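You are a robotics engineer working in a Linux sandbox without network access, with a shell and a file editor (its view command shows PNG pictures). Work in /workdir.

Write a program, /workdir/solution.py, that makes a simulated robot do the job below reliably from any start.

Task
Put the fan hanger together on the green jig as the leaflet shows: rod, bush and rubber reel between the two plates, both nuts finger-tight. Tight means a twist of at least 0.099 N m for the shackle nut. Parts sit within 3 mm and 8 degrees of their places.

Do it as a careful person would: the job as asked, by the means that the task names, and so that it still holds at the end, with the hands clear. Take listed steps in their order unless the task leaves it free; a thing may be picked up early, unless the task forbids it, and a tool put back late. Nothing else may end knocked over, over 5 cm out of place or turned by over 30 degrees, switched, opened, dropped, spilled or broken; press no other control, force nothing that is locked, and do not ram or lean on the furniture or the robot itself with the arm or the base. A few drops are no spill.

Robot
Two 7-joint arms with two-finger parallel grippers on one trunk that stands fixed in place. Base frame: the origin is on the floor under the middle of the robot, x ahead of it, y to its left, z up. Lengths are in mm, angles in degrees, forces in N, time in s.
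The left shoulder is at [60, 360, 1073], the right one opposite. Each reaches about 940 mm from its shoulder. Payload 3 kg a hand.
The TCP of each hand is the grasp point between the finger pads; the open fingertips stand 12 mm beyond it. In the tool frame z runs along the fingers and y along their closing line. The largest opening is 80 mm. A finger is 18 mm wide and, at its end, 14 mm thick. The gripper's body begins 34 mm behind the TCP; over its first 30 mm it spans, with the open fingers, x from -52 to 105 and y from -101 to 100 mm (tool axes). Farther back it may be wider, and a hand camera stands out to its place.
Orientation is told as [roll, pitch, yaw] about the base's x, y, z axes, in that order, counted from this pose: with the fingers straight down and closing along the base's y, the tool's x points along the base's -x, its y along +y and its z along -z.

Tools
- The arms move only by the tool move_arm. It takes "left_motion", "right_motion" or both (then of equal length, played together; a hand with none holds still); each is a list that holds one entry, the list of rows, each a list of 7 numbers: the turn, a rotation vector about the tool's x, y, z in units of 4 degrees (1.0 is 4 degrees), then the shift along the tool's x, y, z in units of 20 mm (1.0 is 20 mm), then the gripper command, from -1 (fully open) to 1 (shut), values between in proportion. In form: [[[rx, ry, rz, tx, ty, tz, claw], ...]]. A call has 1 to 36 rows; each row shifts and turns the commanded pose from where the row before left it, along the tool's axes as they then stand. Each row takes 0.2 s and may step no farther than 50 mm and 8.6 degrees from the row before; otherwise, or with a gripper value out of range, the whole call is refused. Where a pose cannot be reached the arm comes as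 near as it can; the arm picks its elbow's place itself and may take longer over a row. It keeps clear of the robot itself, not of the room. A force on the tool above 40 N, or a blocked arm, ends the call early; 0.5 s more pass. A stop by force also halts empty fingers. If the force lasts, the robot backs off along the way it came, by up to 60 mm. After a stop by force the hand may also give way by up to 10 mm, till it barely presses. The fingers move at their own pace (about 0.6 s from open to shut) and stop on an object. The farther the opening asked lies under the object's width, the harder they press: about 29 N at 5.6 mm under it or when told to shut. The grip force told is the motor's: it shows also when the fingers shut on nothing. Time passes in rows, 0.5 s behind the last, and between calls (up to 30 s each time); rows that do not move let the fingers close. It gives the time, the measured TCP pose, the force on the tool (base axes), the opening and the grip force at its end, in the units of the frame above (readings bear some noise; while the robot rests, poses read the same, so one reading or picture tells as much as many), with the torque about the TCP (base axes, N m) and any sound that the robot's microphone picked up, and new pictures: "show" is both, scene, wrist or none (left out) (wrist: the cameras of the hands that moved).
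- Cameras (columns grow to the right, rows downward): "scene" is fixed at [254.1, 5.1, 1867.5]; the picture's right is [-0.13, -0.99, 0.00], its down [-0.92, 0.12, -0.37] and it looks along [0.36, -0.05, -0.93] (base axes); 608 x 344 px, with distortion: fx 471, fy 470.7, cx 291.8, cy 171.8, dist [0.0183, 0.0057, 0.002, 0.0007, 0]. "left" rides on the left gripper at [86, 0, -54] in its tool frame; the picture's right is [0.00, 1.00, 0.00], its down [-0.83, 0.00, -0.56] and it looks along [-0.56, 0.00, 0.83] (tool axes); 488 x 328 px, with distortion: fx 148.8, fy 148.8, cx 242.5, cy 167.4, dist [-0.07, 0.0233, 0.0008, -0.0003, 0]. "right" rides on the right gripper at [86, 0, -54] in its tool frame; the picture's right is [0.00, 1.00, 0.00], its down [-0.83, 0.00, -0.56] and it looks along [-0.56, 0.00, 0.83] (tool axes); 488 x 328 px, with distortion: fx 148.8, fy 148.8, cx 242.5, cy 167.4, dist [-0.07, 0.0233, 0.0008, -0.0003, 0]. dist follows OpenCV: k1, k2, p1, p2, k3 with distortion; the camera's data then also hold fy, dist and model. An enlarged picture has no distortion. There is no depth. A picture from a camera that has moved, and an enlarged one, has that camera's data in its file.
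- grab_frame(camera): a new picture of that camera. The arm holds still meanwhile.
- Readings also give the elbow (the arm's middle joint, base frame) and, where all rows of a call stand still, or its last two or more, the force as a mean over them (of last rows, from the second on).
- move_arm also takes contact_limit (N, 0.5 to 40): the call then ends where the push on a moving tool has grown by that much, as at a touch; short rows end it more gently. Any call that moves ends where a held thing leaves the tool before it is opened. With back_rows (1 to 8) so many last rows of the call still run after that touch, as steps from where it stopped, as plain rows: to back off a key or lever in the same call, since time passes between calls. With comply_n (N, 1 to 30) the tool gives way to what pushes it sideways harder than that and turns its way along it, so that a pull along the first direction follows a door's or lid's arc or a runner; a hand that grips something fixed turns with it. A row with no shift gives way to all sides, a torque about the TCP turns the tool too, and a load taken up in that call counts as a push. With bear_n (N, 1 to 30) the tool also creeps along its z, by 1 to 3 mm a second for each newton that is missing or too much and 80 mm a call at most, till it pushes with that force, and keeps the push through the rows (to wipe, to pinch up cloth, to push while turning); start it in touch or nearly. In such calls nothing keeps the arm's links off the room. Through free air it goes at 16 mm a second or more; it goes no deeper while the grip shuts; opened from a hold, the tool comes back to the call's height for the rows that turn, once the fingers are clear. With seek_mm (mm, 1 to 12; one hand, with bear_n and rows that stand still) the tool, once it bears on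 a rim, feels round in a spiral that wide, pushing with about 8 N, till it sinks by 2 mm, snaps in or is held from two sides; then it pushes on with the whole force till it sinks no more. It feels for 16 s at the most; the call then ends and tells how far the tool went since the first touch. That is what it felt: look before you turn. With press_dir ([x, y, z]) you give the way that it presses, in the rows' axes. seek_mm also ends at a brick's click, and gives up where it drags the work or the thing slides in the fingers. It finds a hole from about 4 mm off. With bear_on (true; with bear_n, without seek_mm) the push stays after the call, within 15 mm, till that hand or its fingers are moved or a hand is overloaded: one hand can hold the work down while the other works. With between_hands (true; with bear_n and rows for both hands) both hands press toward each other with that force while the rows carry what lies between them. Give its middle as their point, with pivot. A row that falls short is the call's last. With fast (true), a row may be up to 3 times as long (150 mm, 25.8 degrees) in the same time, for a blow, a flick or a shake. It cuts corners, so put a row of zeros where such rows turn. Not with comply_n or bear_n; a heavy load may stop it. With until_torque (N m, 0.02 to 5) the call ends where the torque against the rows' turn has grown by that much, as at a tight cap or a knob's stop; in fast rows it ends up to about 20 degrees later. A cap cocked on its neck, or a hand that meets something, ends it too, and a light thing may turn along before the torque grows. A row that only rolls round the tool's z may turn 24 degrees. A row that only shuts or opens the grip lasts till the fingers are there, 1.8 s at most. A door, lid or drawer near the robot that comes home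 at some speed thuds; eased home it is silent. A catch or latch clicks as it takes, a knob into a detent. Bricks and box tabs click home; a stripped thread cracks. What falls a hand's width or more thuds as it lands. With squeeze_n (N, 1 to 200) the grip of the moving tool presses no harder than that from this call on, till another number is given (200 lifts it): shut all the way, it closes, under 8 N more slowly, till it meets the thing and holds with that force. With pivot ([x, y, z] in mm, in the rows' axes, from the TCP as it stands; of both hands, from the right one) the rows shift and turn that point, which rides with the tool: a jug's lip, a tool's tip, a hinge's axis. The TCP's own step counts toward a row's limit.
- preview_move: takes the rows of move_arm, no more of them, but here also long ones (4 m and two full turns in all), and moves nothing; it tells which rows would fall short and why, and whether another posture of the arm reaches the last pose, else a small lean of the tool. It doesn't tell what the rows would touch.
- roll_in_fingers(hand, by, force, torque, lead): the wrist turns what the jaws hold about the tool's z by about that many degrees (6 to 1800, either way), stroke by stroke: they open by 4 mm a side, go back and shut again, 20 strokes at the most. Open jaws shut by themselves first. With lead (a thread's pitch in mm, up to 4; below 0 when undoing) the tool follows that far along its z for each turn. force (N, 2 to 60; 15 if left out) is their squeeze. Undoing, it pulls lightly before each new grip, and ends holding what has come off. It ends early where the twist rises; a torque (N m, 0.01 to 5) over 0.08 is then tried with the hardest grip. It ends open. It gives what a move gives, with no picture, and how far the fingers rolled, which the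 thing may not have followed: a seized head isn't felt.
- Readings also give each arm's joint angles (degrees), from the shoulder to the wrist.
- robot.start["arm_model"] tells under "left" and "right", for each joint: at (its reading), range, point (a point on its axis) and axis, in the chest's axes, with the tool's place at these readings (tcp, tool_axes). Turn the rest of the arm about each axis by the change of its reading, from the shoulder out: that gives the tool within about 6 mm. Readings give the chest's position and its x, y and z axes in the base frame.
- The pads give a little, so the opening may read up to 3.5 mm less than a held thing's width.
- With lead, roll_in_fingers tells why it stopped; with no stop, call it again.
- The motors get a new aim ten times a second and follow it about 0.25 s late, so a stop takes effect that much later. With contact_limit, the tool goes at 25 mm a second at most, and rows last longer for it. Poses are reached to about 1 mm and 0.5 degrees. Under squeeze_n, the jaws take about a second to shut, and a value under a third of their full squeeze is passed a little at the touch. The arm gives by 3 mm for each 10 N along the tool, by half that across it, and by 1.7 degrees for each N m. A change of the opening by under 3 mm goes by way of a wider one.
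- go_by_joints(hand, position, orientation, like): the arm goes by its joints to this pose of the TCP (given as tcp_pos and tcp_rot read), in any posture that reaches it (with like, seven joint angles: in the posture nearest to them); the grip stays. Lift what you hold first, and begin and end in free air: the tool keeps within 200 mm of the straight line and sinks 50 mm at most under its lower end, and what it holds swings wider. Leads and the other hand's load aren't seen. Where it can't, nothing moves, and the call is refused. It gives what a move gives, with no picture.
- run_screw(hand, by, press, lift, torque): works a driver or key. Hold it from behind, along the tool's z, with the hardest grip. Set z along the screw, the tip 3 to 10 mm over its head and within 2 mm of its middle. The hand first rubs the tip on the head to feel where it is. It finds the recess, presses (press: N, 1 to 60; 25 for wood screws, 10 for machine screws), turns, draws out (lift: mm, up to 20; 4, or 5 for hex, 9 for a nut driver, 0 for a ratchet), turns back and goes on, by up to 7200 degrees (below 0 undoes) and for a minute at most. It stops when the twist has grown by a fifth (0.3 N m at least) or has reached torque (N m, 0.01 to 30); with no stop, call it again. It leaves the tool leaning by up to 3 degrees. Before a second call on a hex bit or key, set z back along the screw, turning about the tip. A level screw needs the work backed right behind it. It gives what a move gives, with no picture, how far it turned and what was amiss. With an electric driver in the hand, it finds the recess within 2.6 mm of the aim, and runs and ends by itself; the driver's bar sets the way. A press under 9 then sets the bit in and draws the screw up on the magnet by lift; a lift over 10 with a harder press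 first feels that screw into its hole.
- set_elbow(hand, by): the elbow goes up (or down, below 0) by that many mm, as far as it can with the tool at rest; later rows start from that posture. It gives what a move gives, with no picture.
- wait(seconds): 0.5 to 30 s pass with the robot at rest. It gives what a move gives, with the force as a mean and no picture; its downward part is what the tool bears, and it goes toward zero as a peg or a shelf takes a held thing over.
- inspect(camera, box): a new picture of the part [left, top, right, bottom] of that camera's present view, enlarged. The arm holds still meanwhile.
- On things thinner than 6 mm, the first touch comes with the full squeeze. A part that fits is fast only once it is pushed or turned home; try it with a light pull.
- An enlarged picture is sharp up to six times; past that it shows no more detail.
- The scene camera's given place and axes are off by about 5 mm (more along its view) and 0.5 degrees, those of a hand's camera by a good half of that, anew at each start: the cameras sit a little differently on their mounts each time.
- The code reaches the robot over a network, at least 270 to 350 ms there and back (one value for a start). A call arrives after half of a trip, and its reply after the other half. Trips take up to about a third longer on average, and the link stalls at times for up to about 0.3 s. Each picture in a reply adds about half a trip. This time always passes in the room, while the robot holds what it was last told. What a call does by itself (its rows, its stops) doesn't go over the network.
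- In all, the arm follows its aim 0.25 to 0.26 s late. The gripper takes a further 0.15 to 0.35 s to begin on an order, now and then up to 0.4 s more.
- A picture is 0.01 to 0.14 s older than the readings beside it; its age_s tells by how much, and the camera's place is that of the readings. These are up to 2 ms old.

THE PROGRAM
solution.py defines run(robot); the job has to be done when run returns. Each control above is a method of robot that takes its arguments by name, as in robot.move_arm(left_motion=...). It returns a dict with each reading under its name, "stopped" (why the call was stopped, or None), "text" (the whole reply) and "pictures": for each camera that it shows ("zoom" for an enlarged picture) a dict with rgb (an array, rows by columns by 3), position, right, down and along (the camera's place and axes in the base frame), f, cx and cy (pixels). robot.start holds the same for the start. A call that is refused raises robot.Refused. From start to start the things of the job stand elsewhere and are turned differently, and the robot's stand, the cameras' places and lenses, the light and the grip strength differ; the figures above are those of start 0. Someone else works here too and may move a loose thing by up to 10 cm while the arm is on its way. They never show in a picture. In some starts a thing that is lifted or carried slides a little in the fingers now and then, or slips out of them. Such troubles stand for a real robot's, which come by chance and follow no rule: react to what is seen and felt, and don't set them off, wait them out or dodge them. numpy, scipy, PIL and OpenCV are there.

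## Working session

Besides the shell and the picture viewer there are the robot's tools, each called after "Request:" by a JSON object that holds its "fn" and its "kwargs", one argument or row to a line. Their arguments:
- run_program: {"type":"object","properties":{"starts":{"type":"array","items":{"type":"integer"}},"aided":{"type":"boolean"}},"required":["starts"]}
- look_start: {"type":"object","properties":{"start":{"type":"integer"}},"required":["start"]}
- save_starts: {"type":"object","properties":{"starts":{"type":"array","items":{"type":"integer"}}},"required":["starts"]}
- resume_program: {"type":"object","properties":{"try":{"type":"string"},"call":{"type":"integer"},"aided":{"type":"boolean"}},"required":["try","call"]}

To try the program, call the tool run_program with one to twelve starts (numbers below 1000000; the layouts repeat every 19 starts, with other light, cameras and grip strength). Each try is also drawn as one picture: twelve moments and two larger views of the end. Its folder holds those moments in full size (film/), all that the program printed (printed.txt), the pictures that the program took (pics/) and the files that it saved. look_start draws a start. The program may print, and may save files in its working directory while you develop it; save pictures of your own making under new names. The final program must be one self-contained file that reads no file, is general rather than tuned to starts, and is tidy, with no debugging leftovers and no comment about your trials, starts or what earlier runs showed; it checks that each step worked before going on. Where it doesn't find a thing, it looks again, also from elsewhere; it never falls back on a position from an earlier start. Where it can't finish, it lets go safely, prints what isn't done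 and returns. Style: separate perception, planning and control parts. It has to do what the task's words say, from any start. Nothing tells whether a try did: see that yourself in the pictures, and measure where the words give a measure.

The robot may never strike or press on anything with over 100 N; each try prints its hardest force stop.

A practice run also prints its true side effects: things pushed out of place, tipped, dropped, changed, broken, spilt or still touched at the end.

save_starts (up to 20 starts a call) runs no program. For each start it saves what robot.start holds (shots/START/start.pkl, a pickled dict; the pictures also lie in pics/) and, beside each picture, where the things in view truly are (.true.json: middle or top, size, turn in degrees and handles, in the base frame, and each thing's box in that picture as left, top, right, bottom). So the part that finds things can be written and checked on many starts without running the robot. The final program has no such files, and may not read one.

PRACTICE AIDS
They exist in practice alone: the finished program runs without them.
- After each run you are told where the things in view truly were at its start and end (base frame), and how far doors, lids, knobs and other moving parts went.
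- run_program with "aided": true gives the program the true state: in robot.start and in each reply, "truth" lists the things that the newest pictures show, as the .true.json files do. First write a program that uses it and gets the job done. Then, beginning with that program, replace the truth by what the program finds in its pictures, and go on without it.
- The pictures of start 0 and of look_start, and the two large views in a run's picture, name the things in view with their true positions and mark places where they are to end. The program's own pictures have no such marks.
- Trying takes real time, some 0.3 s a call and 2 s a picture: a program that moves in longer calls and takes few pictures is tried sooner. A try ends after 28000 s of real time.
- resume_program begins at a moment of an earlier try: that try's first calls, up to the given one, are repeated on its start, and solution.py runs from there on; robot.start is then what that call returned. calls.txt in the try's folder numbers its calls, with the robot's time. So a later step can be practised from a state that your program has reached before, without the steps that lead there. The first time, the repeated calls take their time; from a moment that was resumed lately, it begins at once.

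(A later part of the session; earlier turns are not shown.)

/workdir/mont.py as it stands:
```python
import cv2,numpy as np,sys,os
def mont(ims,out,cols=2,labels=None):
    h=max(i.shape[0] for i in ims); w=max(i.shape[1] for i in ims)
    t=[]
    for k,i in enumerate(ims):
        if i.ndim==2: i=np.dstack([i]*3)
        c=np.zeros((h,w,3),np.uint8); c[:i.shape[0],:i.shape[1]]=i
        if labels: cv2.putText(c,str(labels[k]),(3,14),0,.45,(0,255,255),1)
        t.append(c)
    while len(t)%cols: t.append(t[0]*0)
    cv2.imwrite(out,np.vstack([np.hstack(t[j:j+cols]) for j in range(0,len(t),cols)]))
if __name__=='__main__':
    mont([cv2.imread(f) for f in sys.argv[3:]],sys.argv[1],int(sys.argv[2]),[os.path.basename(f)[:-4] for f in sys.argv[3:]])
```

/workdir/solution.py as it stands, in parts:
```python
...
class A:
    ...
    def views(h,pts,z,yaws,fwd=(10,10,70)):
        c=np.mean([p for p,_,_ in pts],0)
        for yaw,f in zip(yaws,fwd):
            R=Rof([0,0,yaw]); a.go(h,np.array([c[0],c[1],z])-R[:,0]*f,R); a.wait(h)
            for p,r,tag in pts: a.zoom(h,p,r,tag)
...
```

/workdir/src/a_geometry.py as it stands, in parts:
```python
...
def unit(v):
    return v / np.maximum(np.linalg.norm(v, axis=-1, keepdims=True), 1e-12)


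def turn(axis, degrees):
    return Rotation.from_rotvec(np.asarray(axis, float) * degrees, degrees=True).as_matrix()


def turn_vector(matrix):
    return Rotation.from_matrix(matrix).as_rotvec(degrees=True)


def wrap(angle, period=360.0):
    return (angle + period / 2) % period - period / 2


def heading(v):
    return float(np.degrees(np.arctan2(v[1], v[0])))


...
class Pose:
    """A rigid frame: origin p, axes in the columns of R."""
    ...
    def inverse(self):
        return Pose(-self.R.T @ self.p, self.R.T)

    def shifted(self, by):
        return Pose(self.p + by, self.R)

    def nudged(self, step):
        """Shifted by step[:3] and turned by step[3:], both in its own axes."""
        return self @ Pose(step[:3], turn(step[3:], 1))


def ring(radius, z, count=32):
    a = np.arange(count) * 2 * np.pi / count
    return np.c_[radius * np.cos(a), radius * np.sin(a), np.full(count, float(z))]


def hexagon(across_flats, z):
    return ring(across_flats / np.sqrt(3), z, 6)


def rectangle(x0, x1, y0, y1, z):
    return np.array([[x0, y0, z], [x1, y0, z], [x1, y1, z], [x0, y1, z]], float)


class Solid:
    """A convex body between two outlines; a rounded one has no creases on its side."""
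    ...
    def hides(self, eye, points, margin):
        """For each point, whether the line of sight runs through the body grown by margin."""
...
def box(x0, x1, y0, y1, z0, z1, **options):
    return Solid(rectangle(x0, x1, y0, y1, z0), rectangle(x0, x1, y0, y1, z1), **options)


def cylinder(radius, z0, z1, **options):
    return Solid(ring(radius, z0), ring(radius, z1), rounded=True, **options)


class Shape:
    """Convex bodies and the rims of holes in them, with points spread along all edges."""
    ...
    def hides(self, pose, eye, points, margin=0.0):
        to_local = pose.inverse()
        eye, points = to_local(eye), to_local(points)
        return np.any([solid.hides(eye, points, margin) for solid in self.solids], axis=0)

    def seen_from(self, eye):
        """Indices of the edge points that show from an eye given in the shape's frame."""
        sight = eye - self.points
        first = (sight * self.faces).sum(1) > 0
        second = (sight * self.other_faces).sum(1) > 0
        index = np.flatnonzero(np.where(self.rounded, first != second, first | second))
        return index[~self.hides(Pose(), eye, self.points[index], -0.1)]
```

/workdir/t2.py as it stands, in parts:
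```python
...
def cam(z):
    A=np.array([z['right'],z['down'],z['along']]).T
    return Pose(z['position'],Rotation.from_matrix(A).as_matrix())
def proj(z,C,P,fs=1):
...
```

View /workdir/v/a.png

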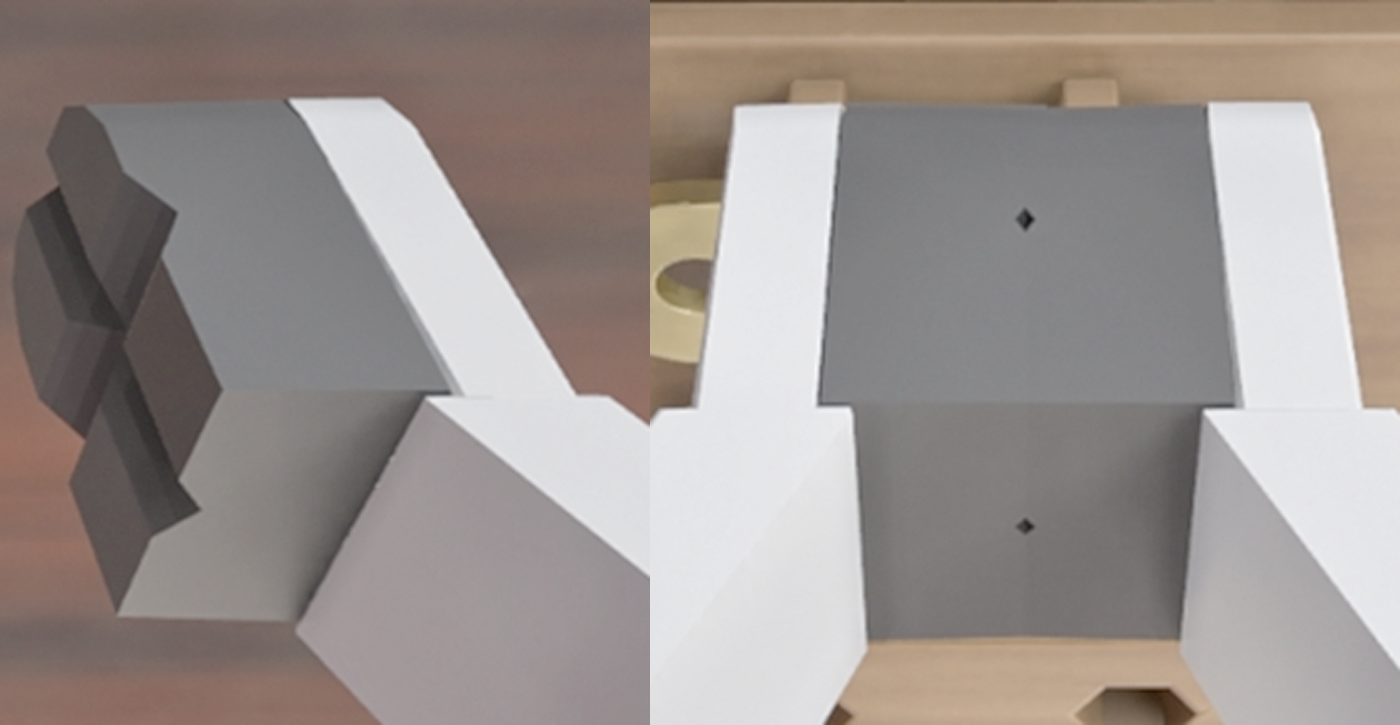

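```bash
cd /workdir; cat > src/b_parts.py <<'EOF'


BENCH = 800.0            # height of the bench top
PITCH = 52.0             # between the two bolts
JIG_TOP = 11.5           # the pocket block's top over the bench
POCKET_FLOOR = 5.5
BOLT_LENGTH, HEAD_HEIGHT = 44.3, 5.3
PLATE_THICKNESS, SPACER_HEIGHT, NUT_HEIGHT = 3.0, 21.0, 9.0
ROD_RADIUS, ROD_HALF, ROD_HOLE = 10.5, 115.0, 102.0
THREAD_LEAD = 1.25


def bore(radius, z0, z1, x=0.0):
    return [(ring(radius, z0) + x * X, -Z), (ring(radius, z1) + x * X, Z)]


def jig_shape():
    """Origin on the bench under the inner pocket, x toward the saddle."""
    solids = [box(-82, 28, -26, 26, 0, JIG_TOP), box(28, 200, -26, 26, 0, 4),
              box(158, 170, -20, 20, 4, 27, capped=(False, False))]
    solids[2].edges = []
    return Shape(solids, [(hexagon(13.75, JIG_TOP) + x * X, Z) for x in (0, -PITCH)])


def bolt_shape():
    """Origin under the head, z toward the tip."""
    neck = BOLT_LENGTH - 2
    return Shape([Solid(hexagon(13, 0), hexagon(13, HEAD_HEIGHT)),
                  cylinder(3.95, HEAD_HEIGHT, neck, capped=(False, False)),
                  Solid(ring(3.95, neck), ring(3, BOLT_LENGTH), True, (False, True))], spacing=0.8)


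def plate_shape():
    """Origin in the middle of the underside, x through the holes."""
    a = np.linspace(-np.pi / 2, np.pi / 2, 21)
    end = np.c_[PITCH / 2 + 13 * np.cos(a), 13 * np.sin(a), 0 * a]
    outline = np.vstack([end, -end])
    return Shape([Solid(outline, outline + PLATE_THICKNESS * Z, True)],
                 [rim for x in (-PITCH / 2, PITCH / 2) for rim in bore(4.5, 0, PLATE_THICKNESS, x)])


def rod_shape():
    """Origin in the middle, x along the tube, z along its cross holes."""
    hole = ring(4.5, 0)
    hole[:, 2] = np.sqrt(ROD_RADIUS ** 2 - hole[:, 1] ** 2)
    ends = [ring(ROD_RADIUS, x)[:, [2, 0, 1]] for x in (-ROD_HALF, ROD_HALF)]
    return Shape([Solid(*ends, True)], [(hole * [1, 1, s] + x * X, s * Z)
                                        for x in (-ROD_HOLE, ROD_HOLE) for s in (1, -1)])


def reel_shape():
    return Shape([cylinder(19.5, 0, 4), cylinder(12, 4, 17, capped=(False, False)),
                  cylinder(19.5, 17, SPACER_HEIGHT)], bore(6.4, 0, SPACER_HEIGHT))


JIG = jig_shape()
SHAPES = dict(bolt=bolt_shape(), plate=plate_shape(), rod=rod_shape(), reel=reel_shape(),
              bush=Shape([cylinder(6, 0, SPACER_HEIGHT)], bore(4.4, 0, SPACER_HEIGHT)),
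              nut=Shape([Solid(hexagon(13, 0), hexagon(13, NUT_HEIGHT))], bore(4.35, 0, NUT_HEIGHT), 0.7))
FINGER = Shape([box(-9, 9, -1.5, 12.5, -5, 12), Solid(rectangle(-10.5, 10.5, 6.5, 14, -5), rectangle(-10.5, 10.5, 17, 27, -25))], spacing=9)
PALM = Shape([box(-25, 25, -100, 100, -100, -33)], spacing=99)
EOF
cat > src/c_vision.py <<'EOF'


# ======================================================================================
# Perception: shapes are fitted to the edges in enlarged pictures of the hand cameras
# ======================================================================================

class View:
    """An enlarged picture, the camera's pose, and the shapes that may stand in its way."""

    def __init__(self, picture, correction, blockers=()):
        self.rgb = np.asarray(picture["rgb"], np.float32)
        self.size = np.array(self.rgb.shape[1::-1])
        self.f, self.centre = picture["f"], np.array([picture["cx"], picture["cy"]])
        axes = np.column_stack([picture["right"], picture["down"], picture["along"]])
        self.reported = Pose(picture["position"], Rotation.from_matrix(axes).as_matrix())
        self.camera = self.reported @ correction
        self.blockers = list(blockers)
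        self.tone = cv2.GaussianBlur(np.log(self.rgb + 30), (0, 0), 0.7)
        self._fields = {}

    def project(self, points):
        q = (np.asarray(points) - self.camera.p) @ self.camera.R
        return q[..., :2] / np.maximum(q[..., 2:], 1.0) * self.f + self.centre

    def rays(self, pixels):
        xy = (np.asarray(pixels, float) - self.centre) / self.f
        return np.concatenate([xy, np.ones_like(xy[..., :1])], -1) @ self.camera.R.T

    def at_height(self, pixels, z):
        rays = self.rays(pixels)
        drop = np.asarray(z - self.camera.p[2])[..., None]
        return self.camera.p + rays * drop / np.minimum(rays[..., 2:], -1e-3)

    def scale(self, point):
        """Pixels for each mm at a point."""
        return self.f / max((point - self.camera.p) @ self.camera.R[:, 2], 30.0)

    def contains(self, pixels, border=3):
        return ((pixels > border) & (pixels < self.size - 1 - border)).all(-1)

    def edge_field(self, blur):
        """Edge direction as (cos 2a, sin 2a), near zero where there is no clear edge."""
        blur = round(max(blur, 0.5) * 2) / 2
        if blur not in self._fields:
            gx, gy = (cv2.Sobel(self.tone, -1, *order, scale=1 / 8) for order in ((1, 0), (0, 1)))
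            xx, yy, xy = (cv2.GaussianBlur((a * b).mean(2), (0, 0), blur)
                          for a, b in ((gx, gx), (gy, gy), (gx, gy)))
            total = xx + yy + FAINT_EDGE ** 2 / max(blur, 1.0)
            self._fields[blur] = cv2.GaussianBlur(
                np.dstack([(xx - yy) / total, 2 * xy / total]), (0, 0), 0.7 * blur)
        return self._fields[blur]

    def outline(self, shape, pose, blockers=()):
        """The shape's visible edge points: indices, pixels, edge normals and lengths."""
        index = shape.seen_from(pose.inverse()(self.camera.p))
        points = pose(shape.points[index])
        keep = self.contains(self.project(points))
        for other, other_pose in (*self.blockers, *blockers):
            keep[keep] = ~other.hides(other_pose, self.camera.p, points[keep], -0.15)
        index, points = index[keep], points[keep]
        pixels = self.project(points)
        tangents = shape.tangents[index] @ pose.R.T
        along = unit(self.project(points + 0.05 * tangents) - pixels)
        across = np.linalg.norm(np.cross(tangents, unit(points - self.camera.p)), axis=1)
        return index, pixels, np.c_[-along[:, 1], along[:, 0]], shape.lengths[index] * across

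    def nearest_edges(self, pixels, normals, reach):
        """Along each normal, the offset of the best edge within reach, and its clearness."""
        steps = np.arange(-np.ceil(reach) - 1, np.ceil(reach) + 1.1, 0.5)
        line = pixels[:, None] + steps[None, :, None] * normals[:, None]
        sideways = np.c_[-normals[:, 1], normals[:, 0]][:, None]
        profile = np.mean([cv2.remap(self.tone, (line + k * sideways).astype(np.float32), None,
                                     cv2.INTER_LINEAR, borderMode=cv2.BORDER_REPLICATE)
                           for k in (-1.5, 0, 1.5)], axis=0)
        contrast = np.sqrt(((profile[:, 2:] - profile[:, :-2]) ** 2).mean(2))
        slope = np.linalg.norm(np.exp(profile[:, 2:]) - np.exp(profile[:, :-2]), axis=2)
        before, here, after = slope[:, :-2], slope[:, 1:-1], slope[:, 2:]
        steps, contrast = steps[2:-2], contrast[:, 1:-1] * ((here >= before) & (here > after))
        best = (np.sqrt(contrast) * np.exp(-0.5 * (steps / (0.6 * reach)) ** 2)).argmax(1)
        at = np.arange(len(pixels)), best
        bend = np.minimum(before[at] - 2 * here[at] + after[at], -1e-6)
        offsets = steps[best] + np.clip(0.25 * (before[at] - after[at]) / bend, -0.5, 0.5)
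        return offsets, contrast[at] ** 2 / (contrast[at] ** 2 + (2 * FAINT_EDGE) ** 2)


FAINT_EDGE = 0.02        # change of log brightness for each pixel that just counts as an edge
EDGE_ERROR = 0.3         # how far off a millimetre of edge may be seen


def edge_equations(view, shape, pose, reach, blockers=()):
    """Weighted linear equations that pull the shape's edges onto the picture's.

    Gives the derivatives by a nudge of the shape and of the camera, and the misses.
    """
    index, pixels, normals, lengths = view.outline(shape, pose, blockers)
    if len(index) == 0:
        return np.zeros((0, 6)), np.zeros((0, 6)), np.zeros(0)
    local = shape.points[index]
    q = view.camera.inverse()(pose(local))
    mm = q[:, 2] / view.f
    reach = max(reach / np.median(mm), 2.0)
    offsets, clearness = view.nearest_edges(pixels, normals, reach)
    weights = np.sqrt(lengths * clearness / (1 + (offsets / (0.3 * reach)) ** 2)) / EDGE_ERROR
    in_camera = np.c_[normals, -(normals * q[:, :2]).sum(1) / q[:, 2]] * weights[:, None]
    in_shape = in_camera @ view.camera.R.T @ pose.R
    return (np.c_[in_shape, np.radians(np.cross(local, in_shape))],
            -np.c_[in_camera, np.radians(np.cross(q, in_camera))], offsets * mm * weights)


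def fit(views, shape, guess, freedom, axes=np.eye(3), reaches=(1.5, 1.0, 0.7, 0.5, 0.4, 0.4),
        blockers=(), start=None):
    """The pose at which the shape's edges match the views.

    freedom tells how far it is likely to be from the guess, along and about the given axes.
    """
    pose = start or guess
    stiffness = 1 / np.maximum(freedom, 1e-3)
    for reach in reaches:
        equations = [edge_equations(view, shape, pose, reach, blockers) for view in views]
        to_axes = np.kron(np.eye(2), axes.T @ pose.R)
        away = np.r_[(pose.p - guess.p) @ axes, turn_vector(pose.R @ guess.R.T) @ axes]
        matrix = np.vstack([e[0] for e in equations] + [stiffness[:, None] * to_axes])
        misses = np.concatenate([e[2] for e in equations] + [-stiffness * away])
        pose = pose.nudged(np.linalg.lstsq(matrix, misses, rcond=None)[0])
    return pose


def match(view, shape, pose, shifts=np.zeros((1, 3)), tolerance=0.15, blockers=(), most=600):
    """For each shift of the pose, the share of the shape's edges that the picture shows."""
    index, _, normals, lengths = view.outline(shape, pose, blockers)
    if lengths.sum() < 15:
        return np.zeros(len(shifts))
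    thin = slice(None, None, len(index) // most + 1)
    points, (nx, ny), lengths = pose(shape.points[index[thin]]), normals[thin].T, lengths[thin]
    pixels = view.project(points + shifts[:, None]).astype(np.float32)
    seen = cv2.remap(view.edge_field(tolerance * view.scale(points.mean(0))), pixels, None,
                     cv2.INTER_LINEAR)
    return (seen * np.c_[nx * nx - ny * ny, 2 * nx * ny]).sum(2) @ lengths / lengths.sum()


def grid(first, second, step):
    """Shifts out to plus and minus two vectors, about a step apart."""
    spans = [np.linspace(-1, 1, 2 * int(np.ceil(np.linalg.norm(v) / step)) + 1)[:, None] * v
             for v in (first, second)]
    return (spans[0][:, None] + spans[1][None]).reshape(-1, 3)


def search(view, shape, poses, shifts, tolerance, blockers=()):
    """Each pose at its best shift, as (match, pose), the best first."""
    found = []
    for pose in poses:
        scores = match(view, shape, pose, shifts, tolerance, blockers, most=200)
        found.append((float(scores.max()), pose.shifted(shifts[scores.argmax()])))
    return sorted(found, key=lambda entry: -entry[0])


def calibrate(views, jig, jig_freedom):
    """From views of the jig at several turns of one hand: its camera's correction and the jig."""
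    correction, guess = Pose(), jig
    free = [0, 1, 5]
    for reach in (6, 5, 4, 3, 2, 1.5, 1, 0.7, 0.5, 0.5):
        equations = [edge_equations(view, JIG, jig, reach) for view in views]
        moved = guess.inverse() @ jig
        away = np.r_[moved.p[:2], turn_vector(moved.R)[2], correction.p, turn_vector(correction.R)]
        stiffness = 1 / np.r_[jig_freedom, 2, 2, 3, 0.15, 0.15, 0.15]
        matrix = np.vstack([np.c_[e[0][:, free], e[1]] for e in equations] + [np.diag(stiffness)])
        misses = np.concatenate([e[2] for e in equations] + [-stiffness * away])
        step = np.linalg.lstsq(matrix, misses, rcond=None)[0]
        jig = jig.nudged(np.r_[step[:2], 0, 0, 0, step[2]])
        correction = correction.nudged(step[3:])
        for view in views:
            view.camera = view.reported @ correction
    return correction, jig
EOF
cat > exp_arm.py <<'EOF'

import pickle,time
np.set_printoptions(precision=2,suppress=True,linewidth=170)
DOWN=np.diag([-1.,1,-1])
MOUNT=Pose([86.1,0,-54.3],[[0,-.8271,-.5620],[1,0,0],[0,-.5620,.8271]])
def tool(yaw,lean=0): return turn(Z,yaw)@turn(Y,lean)@DOWN
def S(p): return f"{p.p} {Rotation.from_matrix(p.R).as_euler('xyz',degrees=True)}"
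OUT=[]
class Arm:
    def __init__(s,robot,side): s.r=robot; s.h=side; s.last=robot.start; s.g=-1; s.corr=Pose()
    def __getitem__(s,k): return s.last[s.h+'_'+k]
    @property
    def pose(s): return Pose(s['tcp_pos'],Rotation.from_euler('xyz',s['tcp_rot'],degrees=True).as_matrix()@DOWN)
    def rep(s,tag=''):
        extra=[l for l in s.last['text'].split('\n') if not l.startswith(('left','right','chest','time_s'))]
        print(' ',tag,s['tcp_pos'],s['tcp_rot'],'F',s['force'],s['ft_torque'],'o',s['opening'],s['finger_force'],s.last['stopped'],s.last['time_s'],extra or '')
    def rows(s,rows,**kw): s.last=s.r.move_arm(**{s.h+'_motion':[[[float(x) for x in r] for r in rows]]},**kw)
    def go(s,T,step=40,rest=0,quiet=False,**kw):
        P=s.pose; rv=turn_vector(P.R.T@T.R); mid=-55 if s.h=='left' else 55
        yw=lambda M:wrap(heading(M[:,1])-90-mid)
        if abs(yw(T.R)-yw(P.R))>180: rv=rv*(1-360/np.linalg.norm(rv))
        n=max(1,int(np.ceil(max(np.linalg.norm(T.p-P.p)/step,np.linalg.norm(rv)/8.4)))); R=P.R; rows=[]
        for i in range(n):
            rows.append([*(rv/n/4),*(R.T@(T.p-P.p)/n/20),s.g]); R=R@turn(rv/n,1)
        rows+=[[0]*6+[s.g]]*rest
        while rows: s.rows(rows[:36],**kw); rows=rows[36:]
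        if not quiet: s.rep('go '+str(T.p))
    def grip(s,w,n=1,**kw):
        s.g=1-w/40; s.rows([[0]*6+[s.g]]*n,**kw); s.rep(f'grip {w}')
    def look(s,pt,rad,tag=''):
        c=(s.pose@MOUNT@s.corr).inverse()(pt); x=c[:2]/c[2]; r2=x@x
        u=x*(1-.07*r2+.0233*r2*r2)*148.8+[242.5,167.4]; r=max(rad/c[2]*148.8,27)
        b=[int(max(0,u[0]-r*1.49)),int(max(0,u[1]-r)),int(min(488,u[0]+r*1.49)),int(min(328,u[1]+r))]
        rep=s.r.inspect(camera=s.h,box=b); z=rep['pictures']['zoom']; P=s.pose; w=s['opening']
        OUT.append(dict(z,tag=tag,hand=s.h,tcp=(P.p,P.R),opening=w,corr=(s.corr.p,s.corr.R),truth=rep.get('truth'))); s.truth=rep.get('truth')
        return View(z,s.corr,[(FINGER,P@Pose(k*w/2*Y,turn(Z,90-90*k))) for k in(1,-1)]+[(PALM,P)])
    def tr(s,name):
        t=s.truth['things'] if isinstance(s.truth,dict) else s.truth
        print('   truth',[(x['centre'],x['yaw'],x['tilt'],x['foot_top_z']) for x in t if x['name'].endswith(name)])
def draw(view,items,name,blockers=()):
    im=view.rgb[...,::-1].astype(np.uint8).copy()
    for shape,pose in items:
        for u in view.outline(shape,pose,blockers)[1].round().astype(int): im[u[1],u[0]]=(255,255,0)
    draw.n=getattr(draw,'n',0)+1
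    if name: cv2.imwrite(f'o{draw.n:03d}_{name}.png',im)
    return im
def save(): pickle.dump(OUT,open('out.pkl','wb')); print(' '*3000)
def locate(a,kind,p,yaws,rad,zc,span=5):
    sh=SHAPES[kind]; v=a.look(np.array(p)+zc*Z,rad,kind)
    sc,P=search(v,sh,[Pose(p,turn(Z,y)) for y in yaws],grid(span*X,span*Y,.7),.4)[0]
    P=fit([v],sh,P,[5,5,0,0,0,20 if len(yaws)>1 else 0]); print(kind,'at',S(P),round(sc,2),match(v,sh,P)); a.tr(kind); draw(v,[(sh,P)],kind); return P
def inhand(a,kind,H,rad,zc,fr=(1,.3,.3,2,10,5)):
    sh=SHAPES[kind]; G=a.pose@H; v=a.look(G(zc*Z),rad,kind+'_held')
    P=fit([v],sh,G,fr,a.pose.R,reaches=(3,2,2,1.5,1,.7,.5,.4,.4)); H2=a.pose.inverse()@P
    print(kind,'held: was',S(Pose(R=DOWN)@H),'is',S(Pose(R=DOWN)@H2),match(v,sh,P)); a.tr(kind); draw(v,[(sh,P)],kind+'_held'); return H2
EOF
cat > e1.py <<'EOF'
def run(robot):
    a=Arm(robot,'left'); b=Arm(robot,'right'); b.go(Pose([450,-250,1050],DOWN))
    J=Pose([740,148,800],turn(Z,-90)); c=J([-26,0,11]); vs=[]
    for yaw,f in((-160,25),(-45,25),(70,25)):
        R=tool(yaw); a.go(Pose(c+75*Z-R[:,0]*f,R),rest=2); vs.append(a.look(c,50,'jig'))
    a.corr,J=calibrate(vs,J,[10,10,3]); print('corr',S(a.corr),'jig',S(J),[match(v,JIG,J) for v in vs])
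    for k,(p,off,lean) in enumerate((([676,225,800],1.5,0),([579,390,800],0,-12))):
        a.go(Pose(np.array(p)+[10,0,75],tool(0)),rest=2)
        P=locate(a,'bolt',p,range(-30,30,6),26,22)
        yaw=wrap(heading(P.R[:,0])-30,60)
        T=Pose(P(34*Z)+off*X,tool(yaw,lean)); a.g=1-26/40; a.go(T.shifted(30*Z)); a.go(T,10,rest=1)
        H=a.pose.inverse()@P; a.grip(0); H1=inhand(a,'bolt',H,24,20); a.go(a.pose.shifted(25*Z),10,rest=1); H=inhand(a,'bolt',H1,24,20)
        a.go(a.pose.shifted(30*Z),15)
        G=Pose(J([-PITCH*k,0,JIG_TOP]),turn(Z,heading(P.R[:,0])-yaw))
        a.go((G@H.inverse()).shifted(45*Z),20); a.go((G@H.inverse()).shifted(6*Z),10,rest=2); H=inhand(a,'bolt',H,26,16)
        for dz in (3,1.5):
            a.go((G@H.inverse()).shifted(dz*Z),rest=1); print('  err',S(G.inverse()@a.pose@H))
        a.go((G@H.inverse()).shifted(-9*Z),1,contact_limit=4); E=G.inverse()@a.pose@H; print('  err',S(E))
        inhand(a,'bolt',H,26,16)
        if E.p[2]>-3:
            a.rows([[0]*6+[1]]*2,bear_n=6,seek_mm=2,press_dir=[float(x) for x in a.pose.R.T@-Z]); a.rep('seek'); print('  err',S(G.inverse()@a.pose@H)); inhand(a,'bolt',H,26,16)
        a.grip(20); a.go(a.pose.shifted(40*Z),10,rest=2)
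        v=a.look(G(15*Z),28,'placed'); Q=fit([v],SHAPES['bolt'],G.shifted(-6*Z),[.1,.1,3,5,5,3],blockers=[(JIG,J)]); print('placed',S(J.inverse()@Q)); a.tr('bolt'); draw(v,[(SHAPES['bolt'],Q),(JIG,J)],'placed',[(JIG,J)])
    print(robot.preview_move(left_motion=[[[0,0,0,-5,0,0,-1],[0,0,0,-5,0,0,-1]]]))
    print(robot.preview_move(left_motion=[[[0,0,0,5,0,0,-1],[0,0,0,0,0,-2,-1]]]))
    save()
EOF
cat > mk.sh <<'EOF'
cat src/a_geometry.py src/b_parts.py src/c_vision.py exp_arm.py $1 > solution.py; python3 -c "exec(open('solution.py').read())"
EOF
sh mk.sh e1.py
```

```text
(no output)
```

Request:
{"fn": "run_program", "kwargs": {
  "starts": [0],
  "aided": true
}}

```text
start 0: the program ran to its end; ended at 78 s after 49 calls; force stops 0; side effects: none; picture: runs/007_start0/film.png
truly, at the start (base frame, mm): white down rod middle [600.0, 36.0, 826.0], turned -82.0 degrees; shackle bolt middle [676.0, 225.0, 822.0], turned -107.0 degrees; shackle plate middle [697.0, 352.0, 817.0], turned -52.0 degrees; shackle bolt middle [579.0, 390.0, 822.0], turned -8.0 degrees; shackle plate middle [662.0, 324.0, 817.0], turned -52.0 degrees; brass reel bush middle [675.0, -104.0, 810.0], turned -116.0 degrees; rubber hanger reel middle [799.0, -133.0, 810.0], turned -105.0 degrees; shackle nut middle [650.0, 192.0, 804.0], turned 98.0 degrees; shackle nut middle [599.0, 214.0, 804.0], turned 83.0 degrees; wooden rod rest middle [600.0, 36.0, 812.0], turned -82.0 degrees; wooden parts board middle [696.0, 351.0, 808.0], turned -52.0 degrees
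truly, at the end (base frame, mm): white down rod middle [600.0, 36.0, 826.0], turned -82.0 degrees; shackle bolt middle [740.0, 148.0, 830.0], turned -90.0 degrees; shackle plate middle [697.0, 352.0, 817.0], turned -52.0 degrees; shackle bolt middle [740.0, 200.0, 830.0], turned -30.0 degrees; shackle plate middle [662.0, 324.0, 817.0], turned -52.0 degrees; brass reel bush middle [675.0, -104.0, 810.0], turned -116.0 degrees; rubber hanger reel middle [799.0, -133.0, 810.0], turned -105.0 degrees; shackle nut middle [650.0, 192.0, 804.0], turned 98.0 degrees; shackle nut middle [599.0, 214.0, 804.0], turned 83.0 degrees; wooden parts board middle [696.0, 351.0, 808.0], turned -52.0 degrees; spent capacitor middle [905.0, 80.0, 827.0], turned -130.0 degrees; wooden rod rest middle [600.0, 36.0, 812.0], turned -82.0 degrees; beige motor cover middle [953.0, 325.0, 817.0], turned 90.0 degrees; spent capacitor middle [955.0, 60.0, 827.0], turned 160.0 degrees; slot wedge bag middle [1027.0, 185.0, 836.0]; spent capacitor middle [1000.0, 70.0, 827.0], turned 90.0 degrees
```

```bash
cd /workdir; cat runs/007_start0/printed.txt | cut -c1-420 | sed 's/  */ /g'; python3 mont.py v/a.png 3 runs/007_start0/o00[13467]*.png runs/007_start0/o009*.png
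```

```text
 go [ 450. -250. 1050.] [449.5, -249.6, 1048.5] [0.2, 0.1, 0.1] F [0.3, -0.5, -0.2] [-0.06, -0.02, 0.0] o 80.2 0.0 None 1.9 
 go [716.51 165.45 886. ] [716.6, 164.7, 885.7] [-0.1, 0.1, -160.1] F [-0.6, -0.2, 0.1] [0.02, -0.01, -0.02] o 79.9 0.2 None 7.1 
 go [757.68 156.32 886. ] [757.5, 157.0, 885.9] [0.0, -0.1, -45.0] F [0.3, 0.4, -0.3] [-0.01, -0.02, 0.0] o 79.9 0.0 None 11.6 
 go [748.55 197.49 886. ] [748.6, 197.2, 886.1] [0.0, 0.0, 70.2] F [-0.4, 0.3, 0.8] [0.01, 0.0, -0.01] o 79.9 0.1 None 16.1 
corr [-1.33 -1.35 8.66] [-0.68 0.18 0.2 ] jig [740.16 148.3 800. ] [ 0. 0. -90.09] [array([0.96]), array([0.96]), array([0.96])]
 go [686. 225. 875.] [684.9, 224.7, 875.4] [-0.1, -0.1, -0.1] F [0.4, -0.5, 0.1] [-0.01, 0.02, -0.01] o 79.9 0.0 None 19.9 
bolt at [675.68 225.3 800. ] [ 0. -0. 12.33] 0.74 [0.83]
 truth [([676.0, 225.0, 822.0], -107.0, 0, [800.0, 844.0]), ([579.0, 390.0, 822.0], -8.0, 0, [800.0, 844.0])]
 go [677.18 225.3 864. ] [677.7, 225.7, 865.6] [0.0, 0.1, -18.0] F [0.6, 0.2, -0.4] [0.0, 0.0, 0.0] o 26.4 0.0 None 21.8 
 go [677.18 225.3 834. ] [678.0, 225.8, 832.6] [0.0, 0.2, -17.4] F [-0.2, 0.5, 0.5] [-0.02, 0.0, 0.0] o 26.4 0.1 None 23.7 
 grip 0 [678.0, 225.8, 832.7] [0.0, 0.2, -17.4] F [0.8, -0.1, -0.3] [0.0, -0.03, -0.01] o 7.1 29.3 None 25.2 
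bolt held: was [ -1.95 -1.17 -32.61] [-0.1 -0.17 29.73] is [ -2.29 -0.07 -32.6 ] [-1.09 -1.55 29.8 ] [0.75]
 truth [([676.0, 226.0, 822.0], -107.0, 0, [800.0, 845.0]), ([579.0, 390.0, 822.0], -8.0, 0, [800.0, 844.0])]
 go [678. 225.8 857.7] [678.1, 225.9, 858.4] [0.0, 0.2, -17.4] F [0.4, -0.2, -0.5] [-0.02, 0.01, 0.01] o 7.1 28.9 None 27.4 
bolt held: was [ -2.29 -0.07 -32.6 ] [-1.09 -1.55 29.8 ] is [ -2.4 0.23 -32.61] [-0.35 -1.08 30.6 ] [0.75]
 truth [([676.0, 227.0, 848.0], -107.0, 0, [826.0, 870.0]), ([579.0, 390.0, 822.0], -8.0, 0, [800.0, 844.0])]
 go [678.1 225.9 888.4] [678.4, 226.0, 887.6] [0.0, 0.2, -17.4] F [0.7, 0.3, -0.7] [0.0, 0.02, -0.02] o 7.1 28.8 None 29.1 
 go [743.19 148.17 889.06] [742.5, 148.0, 889.0] [-0.3, 0.8, -0.8] F [-0.4, 0.2, 0.5] [0.0, -0.03, 0.03] o 7.1 29.2 None 31.1 
 go [743.19 148.17 850.06] [741.8, 148.3, 850.7] [-0.3, 1.2, -0.4] F [0.2, 0.8, 0.5] [-0.02, -0.01, 0.0] o 7.1 29.0 None 33.1 
bolt held: was [ -2.4 0.23 -32.61] [-0.35 -1.08 30.6 ] is [ -2.25 -0. -32.62] [-0.31 -1.06 30.41] [0.72]
 truth [([740.0, 148.0, 840.0], -90.0, 1, [818.0, 863.0]), ([579.0, 390.0, 822.0], -8.0, 0, [800.0, 844.0])]
 go [743.02 148.44 847.07] [743.7, 148.6, 846.9] [-0.3, 1.2, -0.4] F [0.1, -0.5, 0.3] [-0.01, -0.01, 0.0] o 7.1 29.3 None 34.8 
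 err [ 0.6 -0.18 2.83] [0.04 0.13 0.01]
 go [743.02 148.44 845.57] [743.8, 149.1, 845.6] [-0.3, 1.2, -0.4] F [0.9, -0.4, 0.2] [0.0, -0.02, 0.03] o 7.1 28.5 None 36.1 
 err [0.94 0.21 1.53] [0.04 0.13 0.01]
 go [743.02 148.44 835.07] [743.2, 147.8, 843.6] [-0.3, 1.3, -0.4] F [-0.7, -0.3, 0.4] [0.02, -0.01, -0.04] o 7.1 29.2 stopped in row 5 (left hand): the force on the tool changed by as much as was asked; the commanded pose now lies on the row's line, as far along as the tool got 37.9 ["stopped in row 5 (left hand): the force on the tool changed by as much as was asked; the commanded pose now lies on the row's line, 
 err [-0.28 -0.59 -0.46] [0.09 0.21 0.01]
bolt held: was [ -2.25 -0. -32.62] [-0.31 -1.06 30.41] is [ -2.37 0.02 -32.6 ] [-0.55 -1.26 30.43] [0.7]
 truth [([741.0, 148.0, 833.0], -90.0, 1, [811.0, 856.0]), ([579.0, 390.0, 822.0], -8.0, 0, [800.0, 844.0])]
 seek [739.4, 148.6, 840.1] [-0.2, 0.2, -0.4] F [-0.2, -0.2, 0.1] [-0.03, 0.01, -0.02] o 7.1 29.3 stopped in row 2 (left hand): it sank and bears again, or is held from two sides; the commanded pose is now the measured one 46.0 ['the left tool went since the first touch: [-3.9, 0.8, -3.5]', 'stopped in row 2 (left hand): it sank and bears again, or is held from two sides; the commanded pose is now the measured one']
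 err [-2.6 1.73 -4.01] [-0.38 -0.79 0.01]
bolt held: was [ -2.25 -0. -32.62] [-0.31 -1.06 30.41] is [ 0.34 -0.21 -32.36] [-2.29 -3.56 30.53] [0.5]
 truth [([738.0, 148.0, 830.0], -90.0, 4, [807.0, 853.0]), ([579.0, 390.0, 822.0], -8.0, 0, [800.0, 844.0])]
 grip 20 [739.4, 148.6, 840.1] [-0.2, 0.2, -0.4] F [-0.6, 1.2, 0.3] [0.01, -0.03, 0.01] o 20.2 0.0 None 47.9 
 go [739.4 148.6 880.1] [739.0, 148.5, 880.2] [-0.2, 0.2, -0.4] F [0.4, -0.3, 0.6] [-0.03, -0.02, 0.0] o 20.2 0.1 None 49.9 
placed [-0.03 0.01 7.52] [ -0.34 -0.67 120.05]
 truth [([740.0, 148.0, 830.0], -90.0, 0, [807.0, 852.0]), ([579.0, 390.0, 822.0], -8.0, 0, [800.0, 844.0])]
 go [589. 390. 875.] [589.0, 390.6, 875.3] [-0.4, 0.0, -0.1] F [-0.1, 0.1, 0.5] [-0.01, -0.02, -0.01] o 20.2 0.0 None 53.2 
bolt at [578.29 390.47 800. ] [ 0. 0. -7.22] 0.76 [0.84]
 truth [([740.0, 148.0, 830.0], -90.0, 0, [807.0, 852.0]), ([579.0, 390.0, 822.0], -8.0, 0, [800.0, 844.0])]
 go [578.29 390.47 864. ] [579.3, 390.9, 864.0] [0.3, -12.3, 23.0] F [0.0, -0.4, 0.5] [-0.01, 0.0, 0.02] o 26.2 0.1 None 55.3 
 go [578.29 390.47 834. ] [577.2, 390.5, 833.4] [-0.1, -11.9, 22.8] F [0.1, -0.3, -0.1] [0.03, -0.03, -0.01] o 26.2 0.1 None 57.1 
 grip 0 [577.2, 390.5, 833.4] [-0.1, -11.9, 22.8] F [-0.4, 0.1, 0.2] [-0.02, 0.02, 0.01] o 7.2 28.4 None 58.6 
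bolt held: was [ -5.92 -0.39 -32.89] [ -5.93 10.34 -30.55] is [ -5.85 0.12 -32.93] [ -5.19 9.71 -30.77] [0.76]
 truth [([740.0, 148.0, 830.0], -90.0, 0, [807.0, 852.0]), ([578.0, 391.0, 822.0], -8.0, 0, [800.0, 845.0])]
 go [577.2 390.5 858.4] [577.7, 390.4, 859.0] [-0.1, -11.9, 22.8] F [0.5, -0.3, -0.7] [-0.03, 0.0, 0.02] o 7.2 29.4 None 60.7 
bolt held: was [ -5.85 0.12 -32.93] [ -5.19 9.71 -30.77] is [ -5.85 0.34 -32.97] [ -4.84 9.28 -30.57] [0.69]
 truth [([740.0, 148.0, 830.0], -90.0, 0, [807.0, 852.0]), ([579.0, 391.0, 848.0], -8.0, 0, [826.0, 870.0])]
 go [577.7 390.4 889. ] [576.0, 390.7, 889.5] [-0.1, -11.9, 22.8] F [-0.2, 0.3, -0.5] [-0.02, -0.02, 0.01] o 7.2 29.4 None 62.4 
 go [740.03 200.26 889.99] [741.4, 200.3, 889.0] [-0.3, -10.6, 0.0] F [-0.1, -0.1, -0.4] [-0.01, 0.03, 0.01] o 7.2 29.1 None 65.8 
 go [740.03 200.26 850.99] [738.6, 199.5, 851.7] [-0.9, -10.4, 0.1] F [-0.4, 0.3, -0.2] [0.04, 0.01, 0.0] o 7.2 28.9 None 67.8 
bolt held: was [ -5.85 0.34 -32.97] [ -4.84 9.28 -30.57] is [ -5.7 0.27 -33.01] [ -4.33 9.06 -29.75] [0.66]
 truth [([740.0, 148.0, 830.0], -90.0, 0, [807.0, 852.0]), ([740.0, 199.0, 841.0], -30.0, 2, [818.0, 863.0])]
 go [740.12 200.45 848. ] [740.2, 200.2, 847.9] [-0.7, -9.8, -0.4] F [0.5, -0.2, 0.2] [-0.02, -0.01, 0.0] o 7.2 29.5 None 69.5 
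 err [ 0.08 -0.23 2.9 ] [-0.09 0.19 0.14]
 go [740.12 200.45 846.5 ] [740.2, 200.3, 846.6] [-0.7, -9.8, -0.4] F [0.0, 0.0, 0.5] [-0.01, -0.02, 0.0] o 7.2 29.1 None 70.8 
 err [ 0.03 -0.14 1.6 ] [-0.09 0.19 0.14]
 go [740.12 200.45 836. ] [740.1, 199.9, 841.5] [-0.8, -10.1, -0.4] F [-0.6, -0.1, -0.4] [0.04, 0.03, -0.03] o 7.2 29.3 stopped in row 7 (left hand): the force on the tool changed by as much as was asked; the commanded pose now lies on the row's line, as far along as the tool got 73.1 ["stopped in row 7 (left hand): the force on the tool changed by as much as was asked; the commanded pose now lies on the row's line
 err [ 0.32 -0.5 -3.5 ] [-0.03 -0.12 0.12]
bolt held: was [ -5.7 0.27 -33.01] [ -4.33 9.06 -29.75] is [ -5.83 0.26 -33.08] [ -4.26 8.7 -29.74] [0.44]
 truth [([740.0, 148.0, 830.0], -90.0, 0, [807.0, 852.0]), ([741.0, 200.0, 830.0], -31.0, 2, [808.0, 853.0])]
 grip 20 [741.1, 200.0, 841.5] [-0.8, -10.1, -0.4] F [0.6, 0.3, -0.2] [0.01, -0.02, -0.03] o 20.2 0.1 None 75.0 
 go [741.1 200. 881.5] [741.8, 200.5, 881.2] [-0.8, -10.1, -0.4] F [0.3, 0.9, -0.9] [-0.01, 0.0, 0.0] o 20.2 0.0 None 77.0 
placed [-51.85 0. 6.87] [ 0.28 0.91 60.54]
 truth [([740.0, 148.0, 830.0], -90.0, 0, [807.0, 852.0]), ([740.0, 200.0, 830.0], -30.0, 0, [807.0, 852.0])]
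{'stopped': None, 'text': 'left hand would fall short: row 2 (row 2: the arm is stretched; short by 52.0 mm and 0.0 degrees; no clear posture reaches the last pose from here)', 'left hand would fall short': 'row 2 (row 2: the arm is stretched; short by 52.0 mm and 0.0 degrees; no clear posture reaches the last pose from here)', 'truth': [{'name': 'white down rod', 'centre': [600.0, 36.0, 826.0], 'size': [230.0, 21.0,
{'stopped': None, 'text': 'every row is in reach', 'every row is in reach': '', 'truth': [{'name': 'white down rod', 'centre': [600.0, 36.0, 826.0], 'size': [230.0, 21.0, 21.0], 'yaw': -82.0, 'tilt': 0, 'foot_top_z': [815.0, 836.0]}, {'name': 'shackle bolt', 'centre': [740.0, 148.0, 830.0], 'size': [15.0, 13.0, 44.0], 'yaw': -90.0, 'tilt': 0, 'foot_top_z': [807.0, 852.0]}, {'name': 'shackle plate', 'centre': [697.0, 
 
```

View /workdir/v/a.png

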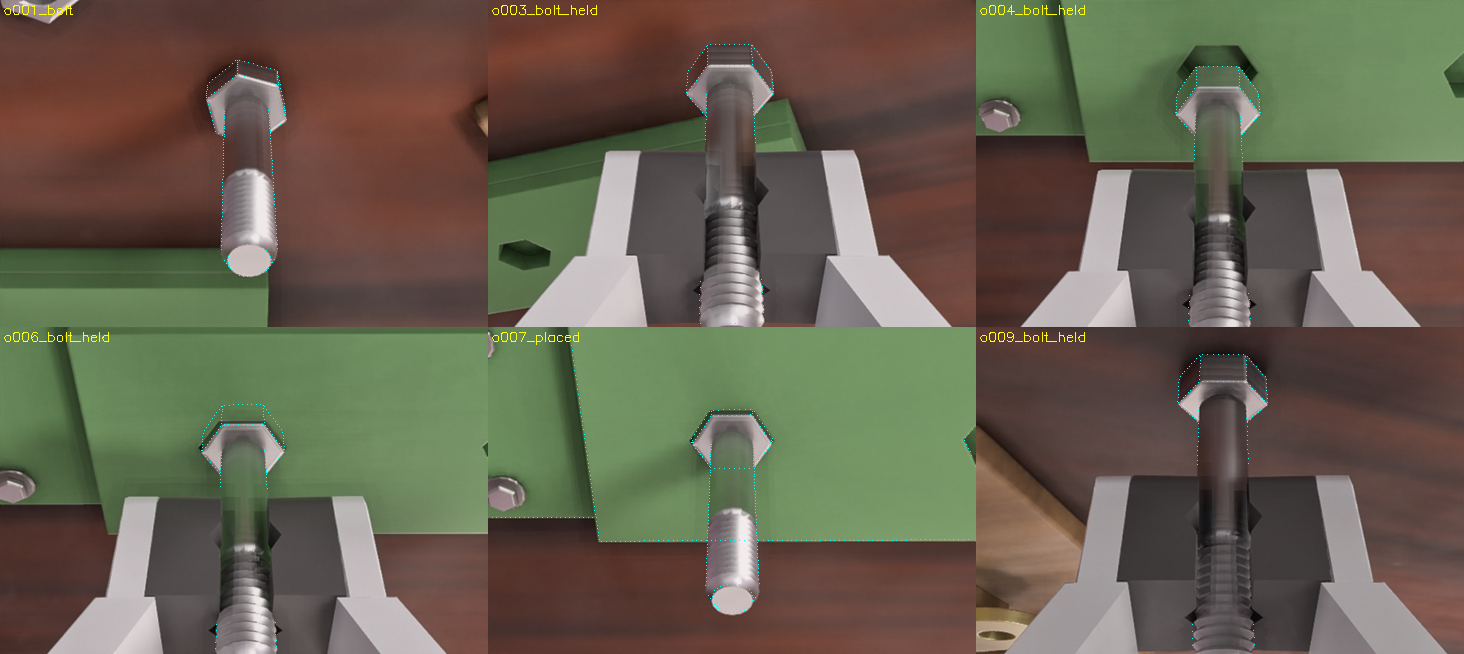

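```bash
cd /workdir; python3 - <<'EOF'
s=open('exp_arm.py').read()
s=s.replace("if not l.startswith(('left','right','chest','time_s'))]","if not l.startswith(('left','right','chest','time_s','stopped'))]").replace("s.last['stopped'],","(s.last['stopped'] or '')[:150].replace('the force on the tool changed by as much as was asked; the commanded pose now lies on the row','TOUCH'),")
s+='''
def pick(a,kind,P,T,w,rad,zc,fr,lift=25):
    a.g=1-w/40; a.go(T.shifted(30*Z),quiet=1); a.go(T.shifted(12*Z),quiet=1); a.go(T,3,contact_limit=6)
    H=a.pose.inverse()@P; a.grip(0); a.go(a.pose.shifted(lift*Z),10,rest=1,quiet=1); return inhand(a,kind,H,rad,zc,fr)
def insert(a,kind,H,G,depth,rad,zc,fr,mouth=np.zeros(3),lim=4):
    T=G@H.inverse(); z=T.p[2]+15
    a.go(Pose([*a.pose.p[:2],max(z,a.pose.p[2])],a.pose.R),15,quiet=1); a.go(T.shifted(15*Z),20,quiet=1); a.go(T.shifted(5*Z),rest=2,quiet=1)
    for t in range(4):
        H=inhand(a,kind,H,rad,zc,fr); T=G@H.inverse()
        for k in range(4):
            a.go(T.shifted((3 if k==0 else 1.5)*Z),rest=1,quiet=1); e=(a.pose@H)(mouth)-G(mouth)
            if k and np.hypot(*e[:2])<.35: break
        print('  err',k,e)
        a.go(T.shifted(-(depth+3)*Z),1.5,contact_limit=lim); e=(a.pose@H)(mouth)-G(mouth); print('  err',e)
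        if e[2]<-depth+6: break
        a.go(T.shifted(4*Z),10,rest=2,quiet=1)
    return H
def letgo(a,kind,w,pt):
    a.grip(w); a.go(a.pose.shifted(50*Z),10,rest=2,quiet=1); v=a.look(pt,45,'placed_'+kind); a.tr(kind); a.tr('bolt'); draw(v,[],'placed')
def setup(robot):
    a=Arm(robot,'left'); b=Arm(robot,'right'); a.corr=Pose().nudged(np.array([-1.33,-1.35,8.66,-.68,.18,.2]))
    for h in a,b: h.g=max(-1,1-h['opening']/40) if h['finger_force']<3 else 1
    return a,b,Pose([740.16,148.3,800],turn(Z,-90.09))
'''
s=s.replace("v=a.look(G(zc*Z),rad","v=a.look(G(zc*Z if np.isscalar(zc) else zc),rad")
open('exp_arm.py','w').write(s)
EOF
cat > e2.py <<'EOF'
def run(robot):
    a,b,J=setup(robot)
    def plate(p,depth):
        a.go(Pose([*a.pose.p[:2],890],a.pose.R),quiet=1); a.go(Pose(np.array(p)+[15,12,70],tool(-52)),rest=2,quiet=1)
        P=locate(a,'plate',p,range(-56,-47,2),45,2)
        fr=(1,.3,.3,1,3,1)
        H=pick(a,'plate',P,Pose(P(9.5*Z),tool(heading(P.R[:,0]))),31,36,10*X,fr)
        insert(a,'plate',H,Pose(J([-26,0,52]),J.R),depth,36,10*X,fr); letgo(a,'plate',34,J([-26,0,30]))
    plate([662,324,816],39)
    a.go(Pose([680,-104,890],tool(-20)),quiet=1); a.go(Pose([680,-104,865],tool(-20)),rest=2,quiet=1)
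    P=locate(a,'bush',[675,-104,800],[0],20,10); fr=(1,.3,.3,2,5,0)
    H=pick(a,'bush',P,Pose(P(19*Z),tool(-20)),28,15,10,fr)
    insert(a,'bush',H,Pose(J([-52,0,52])),36,15,10,fr); letgo(a,'bush',22,J([-26,0,30]))
    a.go(Pose([620,330,950],tool(0)),quiet=1)
    R=tool(45); b.go(Pose([700,-200,950],R),quiet=1); b.go(Pose([760,-133,870],R),rest=2,quiet=1,contact_limit=6); b.look([799,-133,810],30,'reel'); b.tr('reel')
    b.g=-.4; b.go(Pose([799,-133,850],R),10,contact_limit=6); b.go(Pose([799,-133,814],R),4,contact_limit=6); b.grip(0); b.go(Pose([799,-133,850],R),10,quiet=1)
    b.go(Pose([675,-104,850],R),15,quiet=1); b.go(Pose([675,-104,812],R),2,contact_limit=4); b.grip(60); b.go(Pose([675,-104,900],R),20,quiet=1); b.go(Pose([450,-280,1050],tool(0)),quiet=1)
    for yaw in (-150,60,-20):
        a.go(Pose([670,-100,890],tool(yaw)),quiet=1); a.go(Pose(np.array([675,-104,865])-15*tool(yaw)[:,0],tool(yaw)),rest=2,quiet=1)
        P=locate(a,'reel',[675,-104,800],[0],28,10)
    H=pick(a,'reel',P,Pose(P(14*Z),tool(-20)),54,25,10,fr)
    insert(a,'reel',H,Pose(J([-52,0,52])),36,25,10,fr); letgo(a,'reel',50,J([-26,0,30]))
    a.go(Pose([597,56,890],tool(-82)),rest=2,quiet=1)
    P=Pose([600,36,825.7],turn(Z,-82)); sh=SHAPES['rod']; vs=[a.look(P(k*X),35,'rod') for k in(-90,90)]
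    P=fit(vs,sh,P,[3,3,1,5,.5,2],P.R); print('rod',S(P)); a.tr('rod'); fr=(1,.3,.5,5,3,1)
    H=pick(a,'rod',P,Pose(P([-22,0,3]),tool(heading(P.R[:,0]))),38,25,np.array([-85,0,8]),fr)
    insert(a,'rod',H,Pose(J([102,0,62.5]),J.R),36,25,np.array([-85,0,8]),fr,np.array([-102,0,-10.5])); letgo(a,'rod',36,J([-10,0,30]))
    plate([697,352,816],15)
    save()
EOF
sh mk.sh e2.py
```

```text
(no output)
```

Request:
{"fn": "resume_program", "kwargs": {
  "try": "007_start0",
  "call": 46,
  "aided": true
}}

```text
start 0: the program ran to its end; ended at 307 s after 142 calls; force stops 0; side effects: none; picture: runs/008_start0/film.png
truly, at the start (base frame, mm): white down rod middle [600.0, 36.0, 826.0], turned -82.0 degrees; shackle bolt middle [676.0, 225.0, 822.0], turned -107.0 degrees; shackle plate middle [697.0, 352.0, 817.0], turned -52.0 degrees; shackle bolt middle [579.0, 390.0, 822.0], turned -8.0 degrees; shackle plate middle [662.0, 324.0, 817.0], turned -52.0 degrees; brass reel bush middle [675.0, -104.0, 810.0], turned -116.0 degrees; rubber hanger reel middle [799.0, -133.0, 810.0], turned -105.0 degrees; shackle nut middle [650.0, 192.0, 804.0], turned 98.0 degrees; shackle nut middle [599.0, 214.0, 804.0], turned 83.0 degrees; wooden rod rest middle [600.0, 36.0, 812.0], turned -82.0 degrees; wooden parts board middle [696.0, 351.0, 808.0], turned -52.0 degrees
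truly, at the end (base frame, mm): white down rod middle [740.0, 46.0, 827.0], turned -90.0 degrees; shackle bolt middle [740.0, 148.0, 830.0], turned -90.0 degrees; shackle plate middle [741.0, 174.0, 838.0], turned -90.0 degrees; shackle bolt middle [740.0, 200.0, 830.0], turned -30.0 degrees; shackle plate middle [740.0, 173.0, 814.0], turned -90.0 degrees; brass reel bush middle [740.0, 200.0, 826.0], turned -117.0 degrees; rubber hanger reel middle [799.0, -133.0, 810.0], turned -105.0 degrees; shackle nut middle [650.0, 192.0, 804.0], turned 98.0 degrees; shackle nut middle [599.0, 214.0, 804.0], turned 83.0 degrees; spent capacitor middle [905.0, 80.0, 827.0], turned -130.0 degrees; wooden parts board middle [696.0, 351.0, 808.0], turned -52.0 degrees; wooden rod rest middle [599.0, 36.0, 812.0], turned -82.0 degrees; spent capacitor middle [955.0, 60.0, 827.0], turned 160.0 degrees; beige motor cover middle [953.0, 325.0, 817.0], turned 90.0 degrees; spent capacitor middle [1000.0, 70.0, 827.0], turned 90.0 degrees; slot wedge bag middle [1027.0, 185.0, 836.0]
```

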